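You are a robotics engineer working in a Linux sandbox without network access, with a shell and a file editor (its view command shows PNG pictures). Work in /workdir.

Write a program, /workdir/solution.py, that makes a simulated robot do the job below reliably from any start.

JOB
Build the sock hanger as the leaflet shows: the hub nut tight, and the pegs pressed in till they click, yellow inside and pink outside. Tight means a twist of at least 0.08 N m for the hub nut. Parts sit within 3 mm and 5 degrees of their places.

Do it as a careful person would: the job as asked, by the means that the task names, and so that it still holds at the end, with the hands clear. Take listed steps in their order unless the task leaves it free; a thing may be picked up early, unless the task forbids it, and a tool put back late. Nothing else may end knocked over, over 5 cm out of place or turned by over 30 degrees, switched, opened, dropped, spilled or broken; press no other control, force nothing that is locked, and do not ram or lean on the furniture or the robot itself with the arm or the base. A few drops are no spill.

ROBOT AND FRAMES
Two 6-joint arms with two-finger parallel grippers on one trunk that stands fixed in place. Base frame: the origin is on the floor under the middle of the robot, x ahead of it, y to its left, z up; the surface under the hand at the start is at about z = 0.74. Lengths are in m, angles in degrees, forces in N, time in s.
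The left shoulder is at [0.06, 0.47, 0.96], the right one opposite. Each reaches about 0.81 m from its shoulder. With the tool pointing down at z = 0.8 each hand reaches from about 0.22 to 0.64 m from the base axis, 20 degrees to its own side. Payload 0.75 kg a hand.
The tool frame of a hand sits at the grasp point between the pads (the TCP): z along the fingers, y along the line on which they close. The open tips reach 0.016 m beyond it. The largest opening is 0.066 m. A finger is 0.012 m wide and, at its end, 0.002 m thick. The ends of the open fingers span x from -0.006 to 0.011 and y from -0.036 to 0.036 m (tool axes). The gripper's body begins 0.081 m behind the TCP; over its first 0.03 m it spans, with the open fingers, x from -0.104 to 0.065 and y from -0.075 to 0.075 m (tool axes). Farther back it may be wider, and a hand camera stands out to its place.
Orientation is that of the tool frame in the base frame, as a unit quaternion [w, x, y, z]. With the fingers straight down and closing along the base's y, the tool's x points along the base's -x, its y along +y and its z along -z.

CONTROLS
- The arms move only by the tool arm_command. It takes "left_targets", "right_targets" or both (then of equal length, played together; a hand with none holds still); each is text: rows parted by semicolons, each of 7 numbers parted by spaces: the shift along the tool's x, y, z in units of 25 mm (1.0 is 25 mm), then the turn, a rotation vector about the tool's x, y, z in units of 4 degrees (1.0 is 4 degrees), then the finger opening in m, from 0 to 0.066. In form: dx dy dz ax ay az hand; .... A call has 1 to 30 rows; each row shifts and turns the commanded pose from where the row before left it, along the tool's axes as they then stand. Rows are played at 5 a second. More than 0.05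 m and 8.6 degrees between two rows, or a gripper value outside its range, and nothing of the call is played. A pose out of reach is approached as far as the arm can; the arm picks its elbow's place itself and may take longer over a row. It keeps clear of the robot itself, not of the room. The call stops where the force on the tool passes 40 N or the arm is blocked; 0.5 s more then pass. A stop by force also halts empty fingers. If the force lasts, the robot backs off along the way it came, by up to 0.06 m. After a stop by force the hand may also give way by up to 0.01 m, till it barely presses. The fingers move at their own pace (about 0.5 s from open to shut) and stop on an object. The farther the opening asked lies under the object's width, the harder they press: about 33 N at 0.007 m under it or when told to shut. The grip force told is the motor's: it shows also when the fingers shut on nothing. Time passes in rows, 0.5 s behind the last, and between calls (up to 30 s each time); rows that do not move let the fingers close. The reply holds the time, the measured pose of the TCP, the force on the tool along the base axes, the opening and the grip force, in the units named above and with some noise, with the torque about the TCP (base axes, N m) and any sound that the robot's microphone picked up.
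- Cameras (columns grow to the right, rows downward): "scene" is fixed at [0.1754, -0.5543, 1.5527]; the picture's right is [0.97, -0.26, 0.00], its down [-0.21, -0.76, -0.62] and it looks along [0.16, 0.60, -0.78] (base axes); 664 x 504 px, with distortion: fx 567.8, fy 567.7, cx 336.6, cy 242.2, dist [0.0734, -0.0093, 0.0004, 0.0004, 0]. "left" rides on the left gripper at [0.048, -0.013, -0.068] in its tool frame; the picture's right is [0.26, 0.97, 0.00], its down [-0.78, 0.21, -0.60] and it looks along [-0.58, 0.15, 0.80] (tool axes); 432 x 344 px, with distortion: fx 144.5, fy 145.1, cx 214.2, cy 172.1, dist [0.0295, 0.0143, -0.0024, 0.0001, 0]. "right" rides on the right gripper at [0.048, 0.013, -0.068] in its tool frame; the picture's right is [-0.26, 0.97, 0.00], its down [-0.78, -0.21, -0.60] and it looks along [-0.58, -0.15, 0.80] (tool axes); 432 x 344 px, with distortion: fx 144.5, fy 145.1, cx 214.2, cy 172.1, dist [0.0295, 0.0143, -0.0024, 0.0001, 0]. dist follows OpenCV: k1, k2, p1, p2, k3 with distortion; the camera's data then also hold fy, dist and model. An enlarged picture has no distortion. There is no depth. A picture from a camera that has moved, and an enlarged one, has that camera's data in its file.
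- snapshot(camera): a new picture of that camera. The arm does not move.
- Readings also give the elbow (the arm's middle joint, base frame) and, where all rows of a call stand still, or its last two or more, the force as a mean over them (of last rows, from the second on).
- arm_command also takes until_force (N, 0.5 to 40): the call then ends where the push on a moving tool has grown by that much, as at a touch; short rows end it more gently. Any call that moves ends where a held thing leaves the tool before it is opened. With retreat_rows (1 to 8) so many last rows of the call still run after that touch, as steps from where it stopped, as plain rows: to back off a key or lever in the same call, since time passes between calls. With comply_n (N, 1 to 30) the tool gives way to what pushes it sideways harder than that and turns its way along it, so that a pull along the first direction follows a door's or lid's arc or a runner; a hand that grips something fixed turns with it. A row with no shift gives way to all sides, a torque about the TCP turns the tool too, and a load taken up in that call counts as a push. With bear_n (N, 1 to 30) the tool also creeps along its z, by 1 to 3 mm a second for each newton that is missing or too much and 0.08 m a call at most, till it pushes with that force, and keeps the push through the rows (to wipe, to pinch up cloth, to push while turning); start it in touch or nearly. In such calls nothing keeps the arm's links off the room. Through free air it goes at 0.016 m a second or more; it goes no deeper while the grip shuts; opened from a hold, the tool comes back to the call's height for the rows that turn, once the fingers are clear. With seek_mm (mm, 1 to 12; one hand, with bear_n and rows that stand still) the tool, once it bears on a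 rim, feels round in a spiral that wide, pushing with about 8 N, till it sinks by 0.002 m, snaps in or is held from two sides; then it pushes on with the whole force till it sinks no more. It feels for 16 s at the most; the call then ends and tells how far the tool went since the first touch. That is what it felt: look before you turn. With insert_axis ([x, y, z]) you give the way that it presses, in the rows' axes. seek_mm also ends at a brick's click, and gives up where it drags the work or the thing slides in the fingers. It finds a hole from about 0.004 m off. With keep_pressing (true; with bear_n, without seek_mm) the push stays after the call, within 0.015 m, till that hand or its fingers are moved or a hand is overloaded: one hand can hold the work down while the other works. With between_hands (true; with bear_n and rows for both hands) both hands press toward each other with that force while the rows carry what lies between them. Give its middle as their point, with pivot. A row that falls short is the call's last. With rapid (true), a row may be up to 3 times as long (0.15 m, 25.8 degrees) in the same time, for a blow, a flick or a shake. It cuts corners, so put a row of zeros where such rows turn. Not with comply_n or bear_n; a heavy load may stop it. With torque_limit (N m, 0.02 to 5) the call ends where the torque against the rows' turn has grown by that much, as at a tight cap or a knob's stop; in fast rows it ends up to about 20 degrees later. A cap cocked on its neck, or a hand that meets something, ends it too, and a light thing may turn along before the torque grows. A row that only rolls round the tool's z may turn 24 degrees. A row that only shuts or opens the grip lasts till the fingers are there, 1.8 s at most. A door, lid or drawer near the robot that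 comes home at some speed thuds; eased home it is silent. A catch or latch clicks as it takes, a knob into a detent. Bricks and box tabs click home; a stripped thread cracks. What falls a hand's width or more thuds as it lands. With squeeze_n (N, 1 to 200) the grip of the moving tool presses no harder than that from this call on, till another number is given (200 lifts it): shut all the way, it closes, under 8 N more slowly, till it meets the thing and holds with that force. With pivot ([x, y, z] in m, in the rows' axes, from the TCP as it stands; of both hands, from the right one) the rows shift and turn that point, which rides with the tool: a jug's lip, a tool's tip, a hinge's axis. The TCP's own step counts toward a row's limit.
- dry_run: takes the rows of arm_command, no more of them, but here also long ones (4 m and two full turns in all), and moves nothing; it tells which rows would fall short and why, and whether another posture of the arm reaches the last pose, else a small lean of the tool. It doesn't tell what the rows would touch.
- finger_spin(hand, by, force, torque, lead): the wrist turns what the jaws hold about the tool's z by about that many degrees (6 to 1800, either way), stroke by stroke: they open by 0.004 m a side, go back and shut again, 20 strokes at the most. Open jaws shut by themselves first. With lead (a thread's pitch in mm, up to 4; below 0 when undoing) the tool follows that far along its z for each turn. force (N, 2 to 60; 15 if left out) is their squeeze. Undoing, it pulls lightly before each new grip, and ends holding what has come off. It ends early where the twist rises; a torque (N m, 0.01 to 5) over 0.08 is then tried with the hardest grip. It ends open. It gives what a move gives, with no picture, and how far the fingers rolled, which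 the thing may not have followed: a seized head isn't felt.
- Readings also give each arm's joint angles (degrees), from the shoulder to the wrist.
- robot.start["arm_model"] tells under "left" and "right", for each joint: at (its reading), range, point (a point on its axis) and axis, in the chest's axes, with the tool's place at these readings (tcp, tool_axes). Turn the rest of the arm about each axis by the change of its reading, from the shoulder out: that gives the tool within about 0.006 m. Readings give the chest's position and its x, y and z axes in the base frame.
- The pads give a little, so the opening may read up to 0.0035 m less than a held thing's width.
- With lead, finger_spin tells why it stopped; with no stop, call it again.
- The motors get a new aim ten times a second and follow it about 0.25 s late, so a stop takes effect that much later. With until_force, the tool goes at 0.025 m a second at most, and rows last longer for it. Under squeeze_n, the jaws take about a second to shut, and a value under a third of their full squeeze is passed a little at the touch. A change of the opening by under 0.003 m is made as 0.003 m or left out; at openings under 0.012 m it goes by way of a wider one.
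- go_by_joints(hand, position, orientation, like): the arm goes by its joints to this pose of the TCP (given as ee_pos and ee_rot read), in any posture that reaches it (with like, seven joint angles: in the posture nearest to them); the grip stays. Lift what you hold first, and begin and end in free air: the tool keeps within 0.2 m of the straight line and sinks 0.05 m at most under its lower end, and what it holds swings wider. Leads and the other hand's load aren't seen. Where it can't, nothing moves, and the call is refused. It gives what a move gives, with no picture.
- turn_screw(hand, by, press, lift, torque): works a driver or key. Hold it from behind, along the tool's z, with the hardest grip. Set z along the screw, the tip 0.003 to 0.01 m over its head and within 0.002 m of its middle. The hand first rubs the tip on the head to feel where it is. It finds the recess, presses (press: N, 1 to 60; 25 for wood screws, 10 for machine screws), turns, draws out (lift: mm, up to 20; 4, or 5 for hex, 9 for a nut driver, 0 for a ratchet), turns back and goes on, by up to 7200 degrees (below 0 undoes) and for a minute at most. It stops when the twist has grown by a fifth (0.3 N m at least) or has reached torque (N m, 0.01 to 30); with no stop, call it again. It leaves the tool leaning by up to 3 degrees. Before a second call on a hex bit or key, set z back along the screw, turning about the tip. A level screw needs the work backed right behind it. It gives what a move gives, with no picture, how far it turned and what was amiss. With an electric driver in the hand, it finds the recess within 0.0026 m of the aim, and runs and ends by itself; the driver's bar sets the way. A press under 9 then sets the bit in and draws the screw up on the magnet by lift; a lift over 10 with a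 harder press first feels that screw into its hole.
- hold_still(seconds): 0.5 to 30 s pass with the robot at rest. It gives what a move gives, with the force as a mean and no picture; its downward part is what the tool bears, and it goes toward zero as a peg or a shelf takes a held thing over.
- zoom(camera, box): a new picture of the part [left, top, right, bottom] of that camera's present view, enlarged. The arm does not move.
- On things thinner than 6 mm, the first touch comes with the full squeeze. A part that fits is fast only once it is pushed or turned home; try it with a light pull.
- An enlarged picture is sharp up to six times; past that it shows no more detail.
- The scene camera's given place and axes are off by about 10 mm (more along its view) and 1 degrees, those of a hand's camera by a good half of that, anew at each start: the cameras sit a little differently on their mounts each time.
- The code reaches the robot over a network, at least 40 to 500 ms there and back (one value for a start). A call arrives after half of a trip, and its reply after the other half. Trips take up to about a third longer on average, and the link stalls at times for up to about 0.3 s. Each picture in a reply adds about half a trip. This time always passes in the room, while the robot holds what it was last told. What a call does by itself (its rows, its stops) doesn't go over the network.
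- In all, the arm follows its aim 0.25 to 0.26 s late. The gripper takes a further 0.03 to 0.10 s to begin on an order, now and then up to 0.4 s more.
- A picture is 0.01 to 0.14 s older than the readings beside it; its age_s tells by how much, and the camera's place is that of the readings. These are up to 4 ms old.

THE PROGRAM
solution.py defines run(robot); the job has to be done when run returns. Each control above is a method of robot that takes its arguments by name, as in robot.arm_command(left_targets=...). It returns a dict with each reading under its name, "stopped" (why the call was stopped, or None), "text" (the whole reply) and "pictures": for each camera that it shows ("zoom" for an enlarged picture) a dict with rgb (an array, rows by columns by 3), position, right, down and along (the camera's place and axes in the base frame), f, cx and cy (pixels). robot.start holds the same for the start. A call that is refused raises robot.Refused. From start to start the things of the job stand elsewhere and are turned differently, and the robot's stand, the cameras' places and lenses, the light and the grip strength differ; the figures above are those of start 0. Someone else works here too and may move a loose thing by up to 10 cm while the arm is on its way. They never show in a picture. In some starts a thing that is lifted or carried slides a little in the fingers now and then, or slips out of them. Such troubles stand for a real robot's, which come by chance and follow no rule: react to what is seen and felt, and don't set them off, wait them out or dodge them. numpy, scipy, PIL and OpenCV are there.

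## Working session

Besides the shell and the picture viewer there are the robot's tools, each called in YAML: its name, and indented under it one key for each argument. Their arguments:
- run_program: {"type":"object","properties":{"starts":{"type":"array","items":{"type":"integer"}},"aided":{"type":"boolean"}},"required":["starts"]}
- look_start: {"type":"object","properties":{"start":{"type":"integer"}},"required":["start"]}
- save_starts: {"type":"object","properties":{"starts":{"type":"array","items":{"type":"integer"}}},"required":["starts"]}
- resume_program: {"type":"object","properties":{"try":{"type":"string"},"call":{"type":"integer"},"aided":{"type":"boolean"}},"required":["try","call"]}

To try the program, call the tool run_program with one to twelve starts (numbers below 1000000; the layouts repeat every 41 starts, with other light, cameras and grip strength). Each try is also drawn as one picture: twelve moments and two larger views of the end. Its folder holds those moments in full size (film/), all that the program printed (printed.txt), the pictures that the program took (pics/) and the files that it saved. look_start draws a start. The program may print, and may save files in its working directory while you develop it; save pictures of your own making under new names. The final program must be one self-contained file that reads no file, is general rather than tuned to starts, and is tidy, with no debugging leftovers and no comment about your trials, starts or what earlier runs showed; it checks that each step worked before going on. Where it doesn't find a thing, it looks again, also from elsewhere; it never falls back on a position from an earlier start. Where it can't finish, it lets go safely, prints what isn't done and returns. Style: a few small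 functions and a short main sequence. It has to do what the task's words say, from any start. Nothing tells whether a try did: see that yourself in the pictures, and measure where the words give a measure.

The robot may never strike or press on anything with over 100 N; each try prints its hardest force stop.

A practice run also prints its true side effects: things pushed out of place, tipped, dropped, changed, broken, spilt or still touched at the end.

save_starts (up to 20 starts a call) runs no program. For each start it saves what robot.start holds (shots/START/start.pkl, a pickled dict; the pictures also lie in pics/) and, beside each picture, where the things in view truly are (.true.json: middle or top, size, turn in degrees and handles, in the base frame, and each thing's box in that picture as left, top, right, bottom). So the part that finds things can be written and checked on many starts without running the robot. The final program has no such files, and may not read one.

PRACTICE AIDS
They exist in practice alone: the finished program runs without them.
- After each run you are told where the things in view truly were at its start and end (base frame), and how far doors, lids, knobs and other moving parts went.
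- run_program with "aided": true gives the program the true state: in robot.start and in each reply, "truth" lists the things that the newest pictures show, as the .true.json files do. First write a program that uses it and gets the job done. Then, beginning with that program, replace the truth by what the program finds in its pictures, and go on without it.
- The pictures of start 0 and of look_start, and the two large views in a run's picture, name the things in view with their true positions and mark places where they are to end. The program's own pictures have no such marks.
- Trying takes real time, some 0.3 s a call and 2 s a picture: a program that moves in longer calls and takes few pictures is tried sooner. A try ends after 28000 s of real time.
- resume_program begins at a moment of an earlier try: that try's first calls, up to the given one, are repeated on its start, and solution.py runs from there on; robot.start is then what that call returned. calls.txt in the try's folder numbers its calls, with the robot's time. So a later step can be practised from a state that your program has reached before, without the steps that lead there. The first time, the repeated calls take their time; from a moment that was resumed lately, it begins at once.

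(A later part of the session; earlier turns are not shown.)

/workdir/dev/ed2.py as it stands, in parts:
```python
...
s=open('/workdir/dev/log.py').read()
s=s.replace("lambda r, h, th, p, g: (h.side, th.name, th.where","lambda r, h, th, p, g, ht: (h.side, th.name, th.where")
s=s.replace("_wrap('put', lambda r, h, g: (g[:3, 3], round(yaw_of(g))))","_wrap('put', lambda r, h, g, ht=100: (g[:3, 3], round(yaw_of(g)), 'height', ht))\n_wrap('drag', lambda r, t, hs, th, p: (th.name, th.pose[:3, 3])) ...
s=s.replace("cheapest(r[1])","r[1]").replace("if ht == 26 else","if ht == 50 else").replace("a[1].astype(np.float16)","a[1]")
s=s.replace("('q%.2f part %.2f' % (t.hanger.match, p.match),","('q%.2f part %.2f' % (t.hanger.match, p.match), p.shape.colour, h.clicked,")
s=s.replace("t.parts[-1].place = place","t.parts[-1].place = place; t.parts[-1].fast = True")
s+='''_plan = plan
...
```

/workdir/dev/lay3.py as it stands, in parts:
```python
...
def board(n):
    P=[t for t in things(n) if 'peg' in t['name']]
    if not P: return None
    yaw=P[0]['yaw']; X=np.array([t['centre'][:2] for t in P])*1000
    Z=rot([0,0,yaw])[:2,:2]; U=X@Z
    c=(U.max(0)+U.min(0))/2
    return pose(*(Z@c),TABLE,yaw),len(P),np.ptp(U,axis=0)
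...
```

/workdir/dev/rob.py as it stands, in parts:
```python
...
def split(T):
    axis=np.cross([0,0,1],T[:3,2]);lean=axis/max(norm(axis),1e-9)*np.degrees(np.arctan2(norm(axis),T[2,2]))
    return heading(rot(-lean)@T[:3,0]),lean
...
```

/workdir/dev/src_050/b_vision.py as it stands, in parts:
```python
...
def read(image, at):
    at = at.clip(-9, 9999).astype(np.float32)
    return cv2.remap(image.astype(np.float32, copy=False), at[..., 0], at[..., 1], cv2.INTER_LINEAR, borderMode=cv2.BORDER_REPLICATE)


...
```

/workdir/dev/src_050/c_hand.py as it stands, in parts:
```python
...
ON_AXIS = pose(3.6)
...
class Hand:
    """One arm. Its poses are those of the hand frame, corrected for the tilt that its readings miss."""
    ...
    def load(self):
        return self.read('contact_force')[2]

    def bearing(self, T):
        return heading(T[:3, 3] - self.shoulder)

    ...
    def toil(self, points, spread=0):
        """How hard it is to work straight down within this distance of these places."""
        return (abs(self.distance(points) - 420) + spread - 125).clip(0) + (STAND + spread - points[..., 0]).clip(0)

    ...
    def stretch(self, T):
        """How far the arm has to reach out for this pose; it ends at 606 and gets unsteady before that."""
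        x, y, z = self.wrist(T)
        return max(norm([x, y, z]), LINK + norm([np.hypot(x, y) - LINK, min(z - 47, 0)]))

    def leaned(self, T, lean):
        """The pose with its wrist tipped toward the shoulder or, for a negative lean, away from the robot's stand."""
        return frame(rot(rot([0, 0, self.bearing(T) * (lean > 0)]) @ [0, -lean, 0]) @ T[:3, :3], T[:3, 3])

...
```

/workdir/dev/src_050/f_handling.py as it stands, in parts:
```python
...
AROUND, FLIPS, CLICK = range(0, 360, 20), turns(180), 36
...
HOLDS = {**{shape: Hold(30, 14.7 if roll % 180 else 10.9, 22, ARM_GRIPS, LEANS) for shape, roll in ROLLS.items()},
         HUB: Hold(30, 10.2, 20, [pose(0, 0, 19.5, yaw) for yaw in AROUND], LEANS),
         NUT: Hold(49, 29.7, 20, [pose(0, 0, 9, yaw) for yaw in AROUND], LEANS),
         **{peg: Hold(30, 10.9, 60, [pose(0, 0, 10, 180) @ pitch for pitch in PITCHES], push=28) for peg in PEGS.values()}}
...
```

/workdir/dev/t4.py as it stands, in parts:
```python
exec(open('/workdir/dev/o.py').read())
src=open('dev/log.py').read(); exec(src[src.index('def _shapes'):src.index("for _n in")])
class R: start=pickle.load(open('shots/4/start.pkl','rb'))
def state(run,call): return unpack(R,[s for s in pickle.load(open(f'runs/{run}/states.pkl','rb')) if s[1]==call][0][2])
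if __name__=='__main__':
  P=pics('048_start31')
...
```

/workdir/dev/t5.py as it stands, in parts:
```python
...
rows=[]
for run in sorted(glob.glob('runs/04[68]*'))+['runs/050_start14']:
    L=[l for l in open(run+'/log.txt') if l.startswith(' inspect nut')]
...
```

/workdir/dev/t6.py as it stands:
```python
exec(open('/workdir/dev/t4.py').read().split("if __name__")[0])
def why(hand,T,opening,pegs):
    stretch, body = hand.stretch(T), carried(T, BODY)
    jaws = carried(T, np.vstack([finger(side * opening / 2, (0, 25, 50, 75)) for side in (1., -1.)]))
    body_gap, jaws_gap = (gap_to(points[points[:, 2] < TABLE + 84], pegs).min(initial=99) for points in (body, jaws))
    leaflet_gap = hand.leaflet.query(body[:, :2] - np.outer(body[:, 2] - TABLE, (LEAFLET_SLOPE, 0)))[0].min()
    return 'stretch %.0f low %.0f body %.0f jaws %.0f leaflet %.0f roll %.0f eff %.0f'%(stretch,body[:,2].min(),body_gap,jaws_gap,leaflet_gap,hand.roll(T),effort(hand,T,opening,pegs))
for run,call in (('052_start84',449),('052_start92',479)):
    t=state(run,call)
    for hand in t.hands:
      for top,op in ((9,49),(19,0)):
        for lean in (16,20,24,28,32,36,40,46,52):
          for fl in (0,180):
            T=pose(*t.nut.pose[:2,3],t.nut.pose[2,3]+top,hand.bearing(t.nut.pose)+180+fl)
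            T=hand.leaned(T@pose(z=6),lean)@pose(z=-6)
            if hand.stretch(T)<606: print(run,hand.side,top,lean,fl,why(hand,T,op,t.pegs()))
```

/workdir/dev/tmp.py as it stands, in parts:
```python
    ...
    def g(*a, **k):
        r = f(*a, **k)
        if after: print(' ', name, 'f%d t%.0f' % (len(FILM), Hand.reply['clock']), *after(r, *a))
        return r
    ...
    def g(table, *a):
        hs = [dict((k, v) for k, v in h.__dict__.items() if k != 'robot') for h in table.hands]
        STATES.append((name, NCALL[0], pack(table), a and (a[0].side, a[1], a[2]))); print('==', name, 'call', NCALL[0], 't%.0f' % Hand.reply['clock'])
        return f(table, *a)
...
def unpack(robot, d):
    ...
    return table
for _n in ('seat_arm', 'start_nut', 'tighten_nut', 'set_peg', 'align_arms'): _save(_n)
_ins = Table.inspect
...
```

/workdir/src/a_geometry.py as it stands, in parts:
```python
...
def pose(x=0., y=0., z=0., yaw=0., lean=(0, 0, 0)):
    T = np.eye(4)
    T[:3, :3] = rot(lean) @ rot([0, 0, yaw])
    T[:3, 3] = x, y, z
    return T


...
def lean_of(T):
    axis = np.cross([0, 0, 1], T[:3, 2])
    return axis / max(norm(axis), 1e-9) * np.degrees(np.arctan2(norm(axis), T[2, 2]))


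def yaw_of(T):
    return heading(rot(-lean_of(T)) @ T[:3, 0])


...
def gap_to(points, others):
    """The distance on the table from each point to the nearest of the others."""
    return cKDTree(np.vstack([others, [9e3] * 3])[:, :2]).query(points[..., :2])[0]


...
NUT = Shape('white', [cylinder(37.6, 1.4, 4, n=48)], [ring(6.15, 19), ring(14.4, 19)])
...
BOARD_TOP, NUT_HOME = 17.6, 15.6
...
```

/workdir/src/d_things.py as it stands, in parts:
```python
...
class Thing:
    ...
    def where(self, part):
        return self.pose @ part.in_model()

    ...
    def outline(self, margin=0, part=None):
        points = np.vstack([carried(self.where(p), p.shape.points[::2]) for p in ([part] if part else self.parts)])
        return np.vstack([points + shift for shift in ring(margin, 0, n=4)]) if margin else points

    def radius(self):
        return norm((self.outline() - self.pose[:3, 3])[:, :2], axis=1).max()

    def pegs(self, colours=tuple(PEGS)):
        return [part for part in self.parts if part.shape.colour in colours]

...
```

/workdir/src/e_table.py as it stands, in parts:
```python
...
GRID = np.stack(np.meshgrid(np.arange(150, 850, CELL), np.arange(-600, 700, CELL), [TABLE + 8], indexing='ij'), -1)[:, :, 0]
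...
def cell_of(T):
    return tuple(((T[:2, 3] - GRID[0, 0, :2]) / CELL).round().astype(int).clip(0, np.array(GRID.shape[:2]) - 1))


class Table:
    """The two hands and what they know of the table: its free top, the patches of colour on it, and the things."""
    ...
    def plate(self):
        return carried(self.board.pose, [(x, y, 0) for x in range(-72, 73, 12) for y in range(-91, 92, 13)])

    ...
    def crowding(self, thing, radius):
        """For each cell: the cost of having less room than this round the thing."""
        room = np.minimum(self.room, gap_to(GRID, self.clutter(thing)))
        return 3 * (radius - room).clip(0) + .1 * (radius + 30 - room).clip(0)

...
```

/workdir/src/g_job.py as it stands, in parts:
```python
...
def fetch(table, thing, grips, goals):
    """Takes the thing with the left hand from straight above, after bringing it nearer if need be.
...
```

View /workdir/dev/a.png

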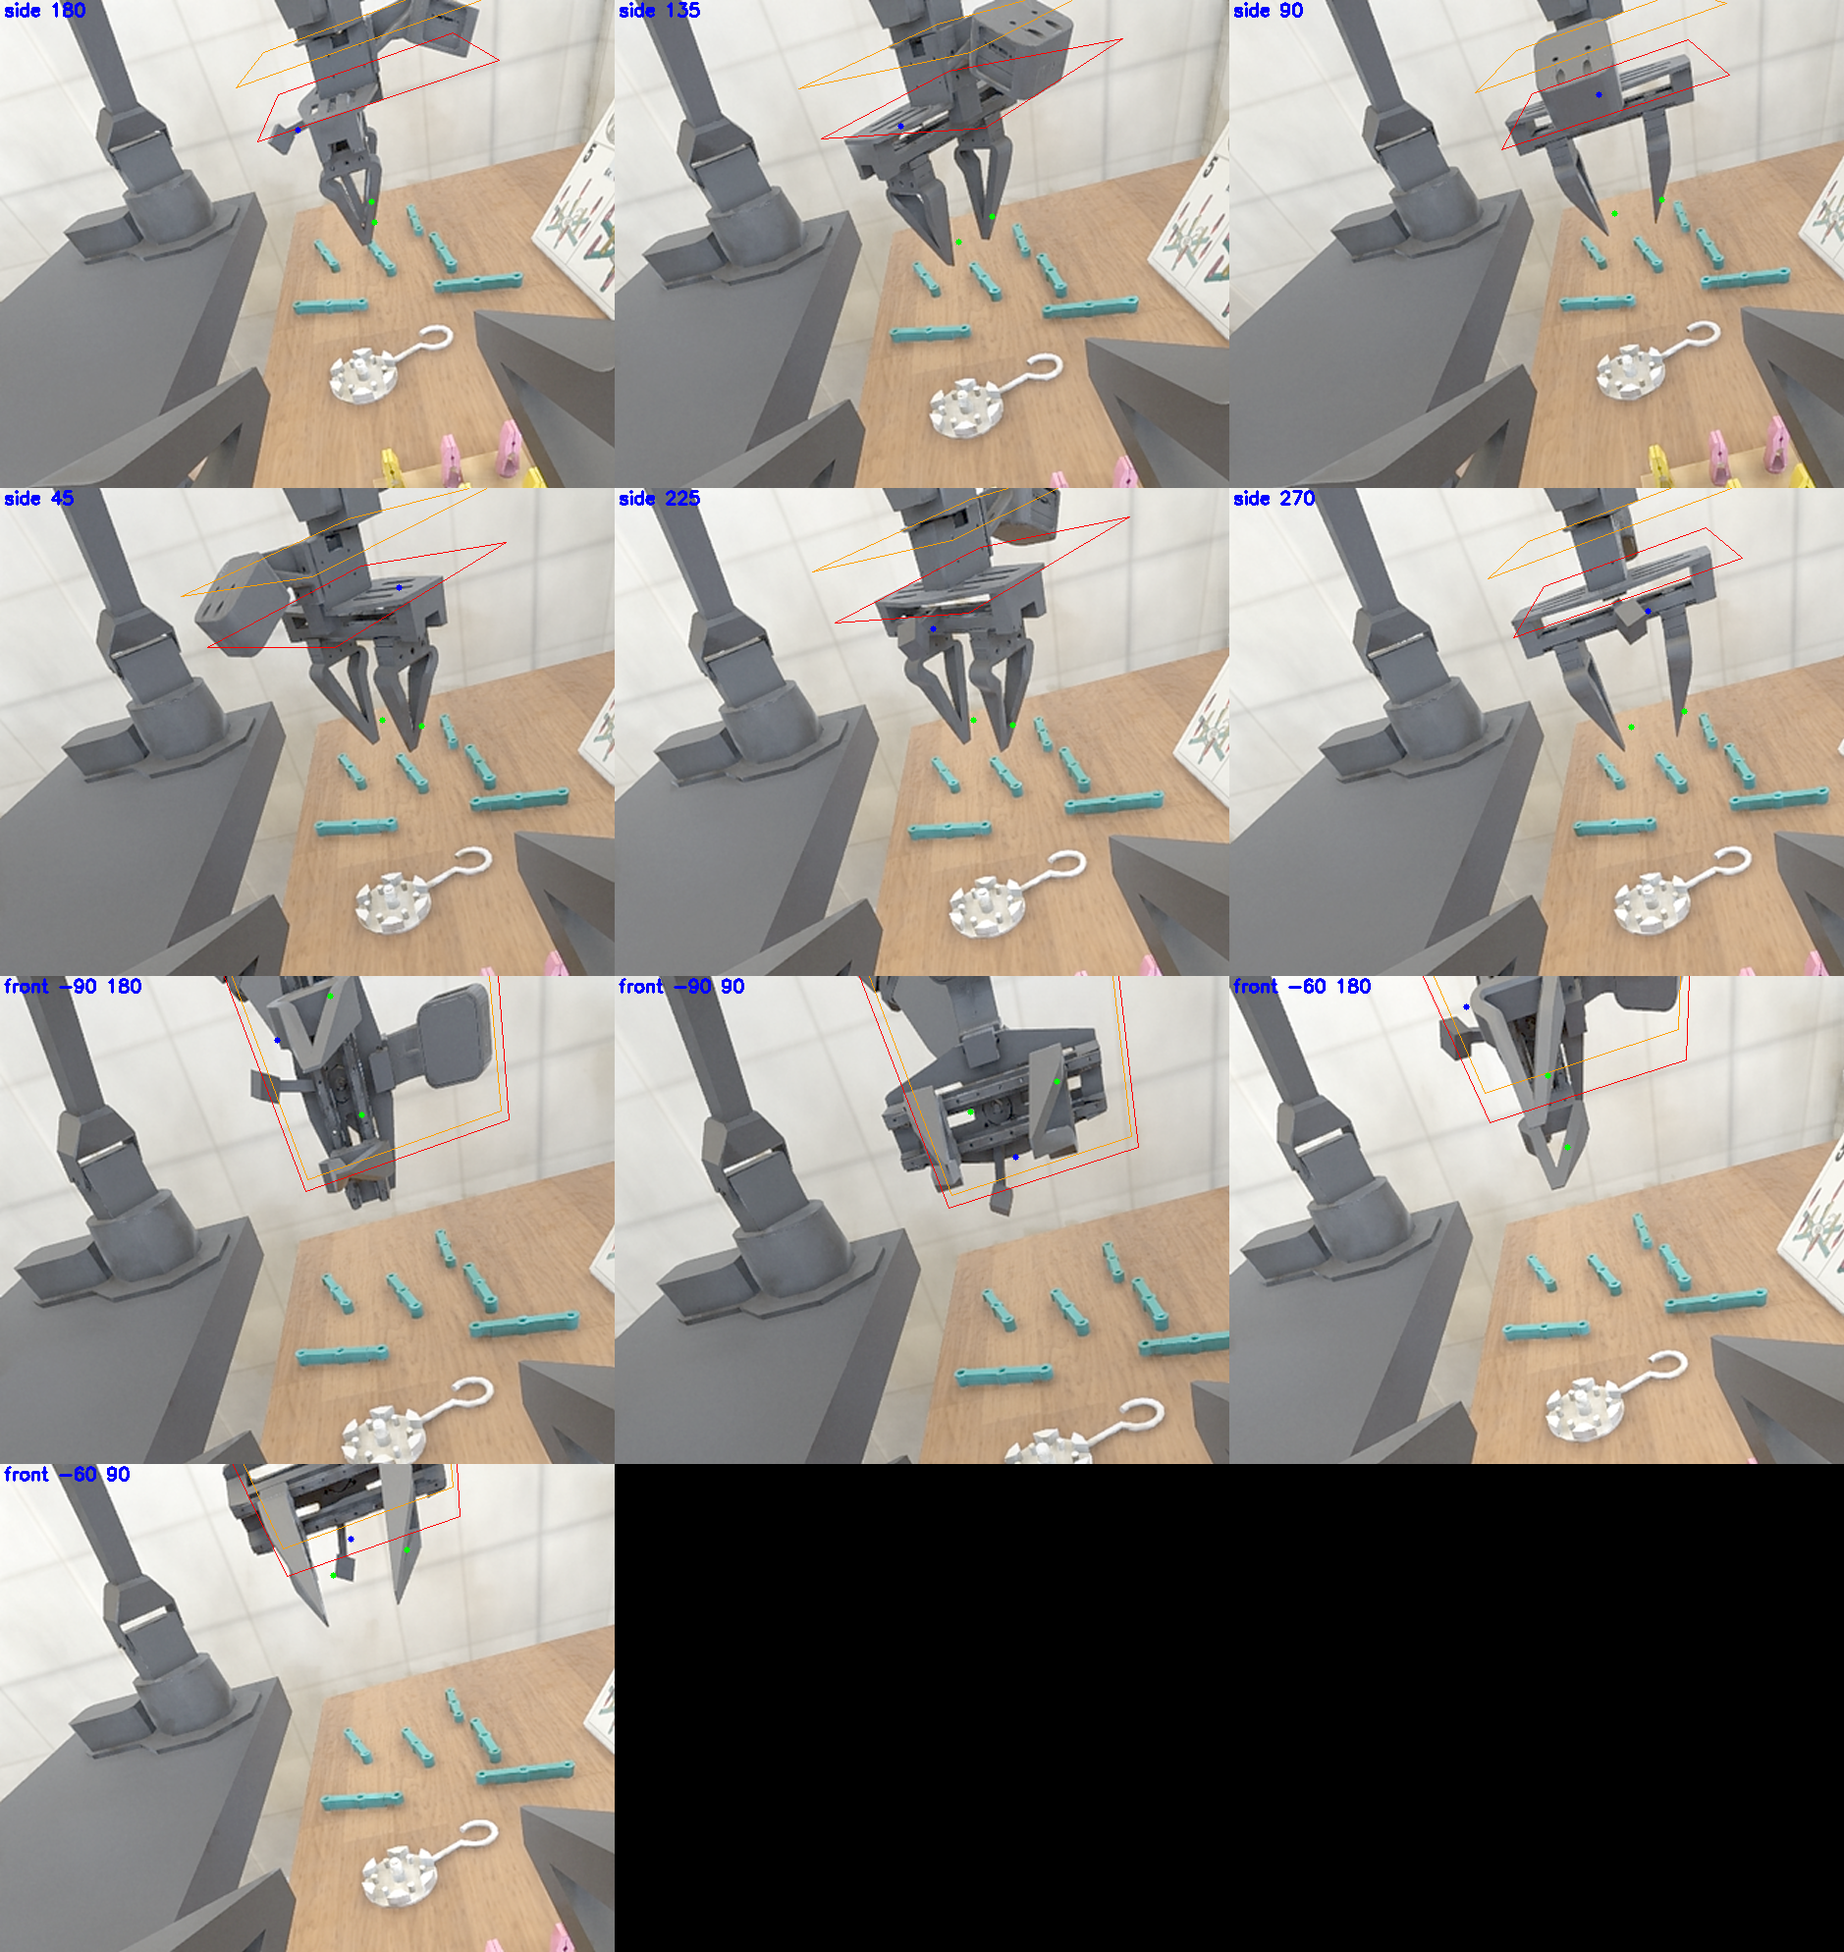

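```bash
cd /workdir; grep -h -A3 'drag.*nut' runs/044_start2/log.txt runs/050_start2/log.txt runs/052_start87/log.txt runs/041_start26/log.txt| cut -c1-150; grep -h -B1 'drag.*nut' runs/044_start2/log.txt runs/050_start2/log.txt runs/052_start87/log.txt runs/041_start26/log.txt| grep hover | cut -c1-150
cat > dev/t8.py <<'EOF'
"""offline: can the nut be fetched? usage: t8.py N seed [src dir]"""
import sys
SRC=sys.argv[3] if len(sys.argv)>3 else 'src'
exec(open('/workdir/dev/t4.py').read().split("if __name__")[0].replace("exec(open('/workdir/dev/o.py').read())","exec(open('/workdir/dev/o.py').read().replace('/workdir/src/[a-y]','/workdir/%s/[a-y]'))"%SRC))
import collections
S={}
for run in sorted(glob.glob('runs/04[68]*')+glob.glob('runs/052*')):
    st=[s for s in pickle.load(open(run+'/states.pkl','rb')) if s[0]=='start_nut']
    if st: S[int(run.split('start')[1])%41]=st[0][2]
Hand.can_reach=lambda s,T,g: s.stretch(T)<604
Table.use=lambda s,h:h
Table.find=lambda s,*a,**k:None
LOG=[]
def note(kind,hand,T): LOG.append('%s %s lean %.0f st %.0f'%(kind,hand.side[0],norm(lean_of(T)),hand.stretch(T)))
def take(hand,thing,part,grip,height): note('take',hand,thing.where(part)@grip)
def put(*a): pass
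def hover(hand,thing,part,grip,height): note('drag',hand,thing.where(part)@grip)
Hand.press=Hand.move=Hand.lift=lambda *a,**k:None
def attempt(t):
    LOG.clear(); t.patches=[]
    try: fetch(t,t.nut,[g@ON_AXIS for g in HOLDS[NUT].grips],[(0,t.hanger.pose@pose(0,0,NUT_HOME,yaw)) for yaw in AROUND]); return True
    except Trouble as e: LOG.append(str(e)); return False
N=int(sys.argv[1]); rng=np.random.default_rng(int(sys.argv[2])); K=sorted(S); C=collections.Counter(); t0=time.time()
for n in range(N or len(K)):
    if N:
        while True:
            i,j=rng.choice(K,2); t=unpack(R,S[i]); t.nut.pose=pose(*rng.normal(0,25,2))@S[j]['things'][2][0]
            p=t.nut.pose[:3,3]
            if gap_to(p,t.plate())>58 and gap_to(p,t.hanger.outline())>45 and t.left.leaflet.query(p[:2])[0]>55 and 480<p[0]<690: break
    else: i=K[n]; t=unpack(R,S[i]); p=t.nut.pose[:3,3]
    p=p.copy(); ok=attempt(t); kind='FAIL' if not ok else 'drag' if any('drag' in l for l in LOG) else 'ok'; C[kind]+=1
    if kind!='ok' or not N: print(i,p[:2],'board',t.board.pose[:2,3],'%.0f'%gap_to(p,t.plate()),kind,LOG,flush=True)
print(C,'%.0f s'%(time.time()-t0))
EOF
cp -r src dev/src_052; (python dev/t8.py 0 0 > /tmp/a0.txt &  python dev/t8.py 80 1 > /tmp/a1.txt; wait); cat /tmp/a0.txt /tmp/a1.txt
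```

```text
  drag f166 t656 nut [ 581.7 -149.9  739.9]
 inspect nut f168 t665 [ 581.7 -149.9] True q0.75 right [ 581.6 -146.6  741.2] -3 
   plan None calls 0 cpu 0.0 [ 581.6 -146.6] (25, 999)
   plan None calls 0 cpu 0.1 [ 581.6 -146.6] (35, 60)
--
  drag f19 t212 nut [ 587.4 -149.7  740.5]
 inspect nut f21 t220 [ 587.4 -149.7] True q0.76 right [ 585.4 -146.6  741.7] 8 
   plan None calls 0 cpu 0.0 [ 585.4 -146.6] (25, 999)
   follow right nut f22 True q0.79 [-0.4  3.1 -1.   0.6]
--
  drag f192 t645 nut [ 549.3 -150.7  741.7]
 inspect nut f194 t652 [ 549.3 -150.7] True q0.74 right [ 547.  -144.8  742.6] -1 
   plan None calls 0 cpu 0.0 [ 547.  -144.8] (25, 999)
   plan None calls 0 cpu 0.1 [ 547.  -144.8] (35, 60)
--
  drag f160 t878 nut [568.2 -91.6 730.8]
 inspect nut f164 t894 [568.2 -91.6] True q0.55 left [623.1 -54.9 734.8] -5 
   plan None calls 0 cpu 0.0 [623.1 -54.9] (25, 999)
   plan None calls 0 cpu 0.1 [623.1 -54.9] (35, 60)
--
  drag f168 t933 nut [568.6 -94.8 731.7]
 inspect nut f170 t938 [568.6 -94.8] True q0.76 right [573.4 -92.9 740.3] -2 
   plan None calls 0 cpu 0.0 [573.4 -92.9] (25, 999)
   plan None calls 0 cpu 0.1 [573.4 -92.9] (35, 60)
  hover f166 t644 right nut q0.85 lean 8 stretch 592 off [3.6 1.1 6.8]
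  hover f19 t199 right nut q0.96 lean 8 stretch 594 off [-0.5 -0.2  0.6]
  hover f192 t632 right nut q0.92 lean 8 stretch 589 off [-1.4 -0.5 -0.3]
  hover f160 t865 right nut q0.50 lean 46 stretch 566 off [-3.9 -0.9  2.5]
  hover f168 t920 right nut q0.58 lean 40 stretch 576 off [-2.5 -1.4  3.3]
0 [237.8 -55.8] board [ 345.5 -234.5] 116 ok ['take l lean 0 st 562']
1 [ 559.2 -327.2] board [ 344.9 -363.9] 145 ok ['take r lean 0 st 528', 'take l lean 0 st 548']
2 [582.8 -83. ] board [ 449.1 -166.2] 65 FAIL ['the nut is out of reach']
3 [273.6 -48.2] board [ 301.1 -235.7] 73 ok ['take l lean 0 st 569']
4 [ 615.7 -210.1] board [ 383.5 -261.6] 156 ok ['take r lean 24 st 543', 'take l lean 8 st 555', 'take l lean 0 st 421']
5 [581.2 -89.3] board [ 412.7 -157.3] 96 drag ['drag r lean 8 st 586', 'take r lean 8 st 559', 'take l lean 0 st 542']
6 [ 464.7 -175.5] board [ 530.7 -353.9] 82 ok ['take r lean 0 st 512', 'take l lean 0 st 552']
7 [544.1 133.1] board [ 444.6 -235.3] 287 ok ['take l lean 16 st 546', 'take l lean 0 st 520']
8 [280.6 -60.2] board [ 370.  -330.4] 192 ok ['take l lean 8 st 558', 'take l lean 0 st 427']
9 [477.3 -25.6] board [ 367.2 -211.5] 125 ok ['take r lean 16 st 556', 'take l lean 0 st 509']
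10 [611.9 -26.2] board [ 532.4 -221.5] 118 FAIL ['the nut is out of reach']
11 [328.    9.5] board [ 340. -154.] 72 ok ['take l lean 0 st 531']
12 [ 636.2 -263.8] board [ 301.1 -285.2] 236 FAIL ['take r lean 16 st 559', 'take r lean 0 st 399', 'take r lean 0 st 400', 'take r lean 0 st 400', 'take r lean 0 st 400', 'the nut does not get within reach']
13 [503.2 -12.4] board [ 490.9 -207.7] 80 ok ['take r lean 24 st 557', 'take l lean 0 st 514']
14 [ 515.9 -426. ] board [ 302.2 -274.8] 172 ok ['take r lean 0 st 472', 'take l lean 0 st 550']
15 [492.2   8.5] board [ 401.3 -208.9] 120 ok ['take l lean 24 st 560', 'take l lean 0 st 516']
16 [310.5  12.7] board [ 378.3 -220.5] 143 ok ['take l lean 0 st 525']
17 [ 555.2 -175.4] board [ 378.6 -369.5] 150 ok ['take r lean 8 st 559', 'take l lean 0 st 514']
18 [ 416.2 -440.9] board [ 442.1 -246.7] 82 ok ['take r lean 0 st 379', 'take l lean 0 st 508']
19 [ 568.8 -259.5] board [ 355.8 -299.9] 110 ok ['take r lean 16 st 506', 'take l lean 0 st 517']
20 [ 667.8 -159. ] board [ 357.3 -209.5] 243 ok ['take r lean 46 st 556', 'take l lean 0 st 508']
21 [557.  -19.4] board [ 387.3 -279.5] 199 ok ['take r lean 40 st 552', 'take l lean 0 st 520']
22 [625.6 135.2] board [ 480.4 -274.9] 320 ok ['take l lean 32 st 554', 'take l lean 0 st 507']
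23 [ 584.4 -152. ] board [ 412.6 -204.4] 104 ok ['take r lean 16 st 567', 'take l lean 0 st 515']
24 [400.2 118.4] board [ 334.7 -364. ] 377 ok ['take l lean 0 st 501']
25 [379.9 202. ] board [ 483.7 -179.1] 303 ok ['take l lean 0 st 432']
26 [579.5 -67.5] board [385.7  -0.9] 122 ok ['take r lean 32 st 567', 'take l lean 0 st 482']
27 [261.8   5.4] board [ 487.2 -103.1] 169 ok ['take l lean 0 st 510']
28 [521.3 -87.3] board [ 362.3 -204.8] 87 ok ['take r lean 16 st 551', 'take l lean 0 st 551']
29 [ 607.5 -464.1] board [ 389.4 -256.3] 186 ok ['take r lean 8 st 518', 'take l lean 0 st 519']
30 [ 515.8 -137.2] board [ 282.2 -229.1] 168 ok ['take r lean 0 st 561', 'take l lean 0 st 567']
35 [ 435.8 -104.6] board [ 281.7 -181.5] 90 ok ['take r lean 0 st 534', 'take l lean 0 st 513']
36 [ 586.9 -133. ] board [ 382.6 -259. ] 124 ok ['take r lean 24 st 546', 'take l lean 0 st 546']
39 [ 544.4 -139.7] board [ 357.5 -208.7] 123 ok ['take r lean 8 st 557', 'take l lean 0 st 512']
Counter({'ok': 30, 'FAIL': 3, 'drag': 1}) 21 s
12 [557.8 -55. ] board [ 301.1 -285.2] 266 FAIL ['take r lean 32 st 547', 'take r lean 0 st 398', 'take r lean 0 st 398', 'take r lean 0 st 398', 'take r lean 0 st 398', 'the nut does not get within reach']
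12 [ 527.1 -202.7] board [ 301.1 -285.2] 165 FAIL ['take r lean 0 st 542', 'take r lean 0 st 400', 'take r lean 0 st 400', 'take r lean 0 st 400', 'take r lean 0 st 400', 'the nut does not get within reach']
5 [579.7 -83.2] board [ 412.7 -157.3] 95 drag ['drag r lean 8 st 588', 'take r lean 8 st 554', 'take l lean 0 st 542']
12 [ 527.8 -160.6] board [ 301.1 -285.2] 187 FAIL ['take r lean 0 st 558', 'take r lean 0 st 400', 'take r lean 0 st 400', 'take r lean 0 st 400', 'take r lean 0 st 400', 'the nut does not get within reach']
12 [ 531.4 -133.1] board [ 301.1 -285.2] 204 FAIL ['take r lean 8 st 554', 'take r lean 0 st 400', 'take r lean 0 st 400', 'take r lean 0 st 400', 'take r lean 0 st 400', 'the nut does not get within reach']
12 [ 522.1 -407.4] board [ 301.1 -285.2] 138 FAIL ['take r lean 0 st 472', 'take r lean 0 st 400', 'take r lean 0 st 400', 'take r lean 0 st 400', 'take r lean 0 st 400', 'the nut does not get within reach']
12 [ 516.1 -461.2] board [ 301.1 -285.2] 171 FAIL ['take r lean 0 st 462', 'take r lean 0 st 400', 'take r lean 0 st 400', 'take r lean 0 st 400', 'take r lean 0 st 400', 'the nut does not get within reach']
Counter({'ok': 73, 'FAIL': 6, 'drag': 1}) 61 s
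```

```bash
cd /workdir; grep -A22 '== start_nut' runs/046_start12/log.txt | cut -c1-150; cat > dev/t9.py <<'EOF'
import sys; sys.argv=['',0,0]
exec(open('dev/t8.py').read().split('N=int')[0])
def put(h,g,ht): LOG.append('-> %s'%g[:2,3])
t=unpack(R,S[12]); print(t.hanger.pose[:3,3],yaw_of(t.hanger.pose),attempt(t),LOG)
exec(open('dev/t6.py').read().split('\n',1)[1].split('for run')[0])
for lean in (0,8,16,24,32):
    hand=t.left; T=pose(*t.nut.pose[:2,3],t.nut.pose[2,3]+9,hand.bearing(t.nut.pose)+180)
    T=hand.leaned(T@pose(z=6),lean)@pose(z=-6); print(lean,why(hand,T,49,t.pegs()))
between = np.maximum(*(hand.toil(GRID) for hand in t.hands)) + t.crowding(t.nut, t.nut.radius())
cost = 2 * hand.toil(GRID, 35) + t.crowding(t.nut, 65)
ims=[]
for c in (t.room,between,cost):
    im=cv2.applyColorMap(c.clip(0,255).astype(np.uint8),cv2.COLORMAP_JET)
    for p in np.vstack([t.plate(),t.hanger.outline()]): im[cell_of(pose(*p))]=255
    ims.append(cv2.resize(im[::-1,::-1],None,fx=2.4,fy=2.4,interpolation=0))
cv2.imwrite('dev/a.png',np.hstack(ims))
EOF
python dev/t9.py
```

```text
== start_nut call 544 t822
 inspect nut f214 t833 [ 636.2 -263.8] True q0.74 right [ 635.7 -264.4  742.1] -2 
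   plan None calls 0 cpu 0.0 [ 635.7 -264.4] (25, 999)
   plan None calls 0 cpu 0.1 [ 635.7 -264.4] (35, 60)
  hover f216 t847 right nut q0.77 lean 16 stretch 559 off [ 2.7  1.  -1. ]
  take f216 t853 right nut [ 637.7 -266.5  741.4] q0.77 gap 30.1 lean 16 [0.6 1.7 2.5]
  set_down f216 t866 [ 1.   1.2 -7.3 -0.  -0.3  0.2] F16
  put f216 t872 [ 245.  -125.   742.1] 130 height 115
   >> 883.1 ['left hand out of reach, approached as far as the arm can: row 20 (row 20: the arm is stretched; short by 0.006 m and 0.0 degrees)']
 inspect nut f218 t889 [ 245. -125.] True q0.81 left [ 247.7 -115.2  738.5] 128 
   plan None calls 0 cpu 0.0 [ 247.7 -115.2] (25, 999)
  hover f220 t903 left nut q0.80 lean 16 stretch 570 off [ 1.6 -0.4 -0.8]
  take f220 t911 left nut [ 247.4 -118.8  738.4] q0.80 gap 30.7 lean 16 [-1.9  0.   2.5]
  set_down f220 t921 [-1.2 -1.7 -3.  -0.6  0.2  0.4] F15
  put f220 t928 [440.  225.  738.5] 100 height 115
 inspect nut f222 t933 [440. 225.] True q0.77 left [446.2 222.5 740.3] 99 
  hover f224 t947 left nut q0.87 lean 0 stretch 469 off [0.5 0.6 0.9]
  take f224 t955 left nut [447.  222.8 739.5] q0.87 gap 29.8 lean 0 [-0.1 -1.7 -0.3]
  compare f227 t962 [ 1.8 -0.7 65.7] q0.81 0.84 F1 [-1.1 -0.4  0.3]
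  compare f229 t967 [-3.6 -6.3 32. ] q0.84 0.83 F2 [-1.1 -0.3  0.4]
  compare f231 t972 [ 0.3  0.7 11.1] q0.87 0.83 F5 [-1.  -0.2  0.5]
  screw f231 t976 True 150 roll -150 z 775.2 7.000000000000001
 inspect hub f234 t996 [331.5  58.7] True q0.82 left [331.3  58.  739.3] -124 [-1.2 -2.   2.6  0.5 -0.8 -0.2]
[329.5  59.7 739.2] -124.67270745130531 False ['take r lean 16 st 559', '-> [ 245. -125.]', 'take r lean 0 st 399', '-> [ 245. -125.]', 'take r lean 0 st 400', '-> [ 245. -125.]', 'take r lean 0 st 400', '-> [ 245. -125.]', 'take r lean 0 st 400', '-> [ 245. -125.]', 'the nut does not get within reach']
0 stretch 634 low 823 body 99 jaws 69 leaflet 333 roll 0 eff inf
8 stretch 605 low 816 body 99 jaws 75 leaflet 339 roll 0 eff inf
16 stretch 577 low 807 body 99 jaws 82 leaflet 346 roll 0 eff 76
24 stretch 551 low 798 body 99 jaws 85 leaflet 352 roll 0 eff 56
32 stretch 529 low 787 body 99 jaws 85 leaflet 359 roll 0 eff 60
```

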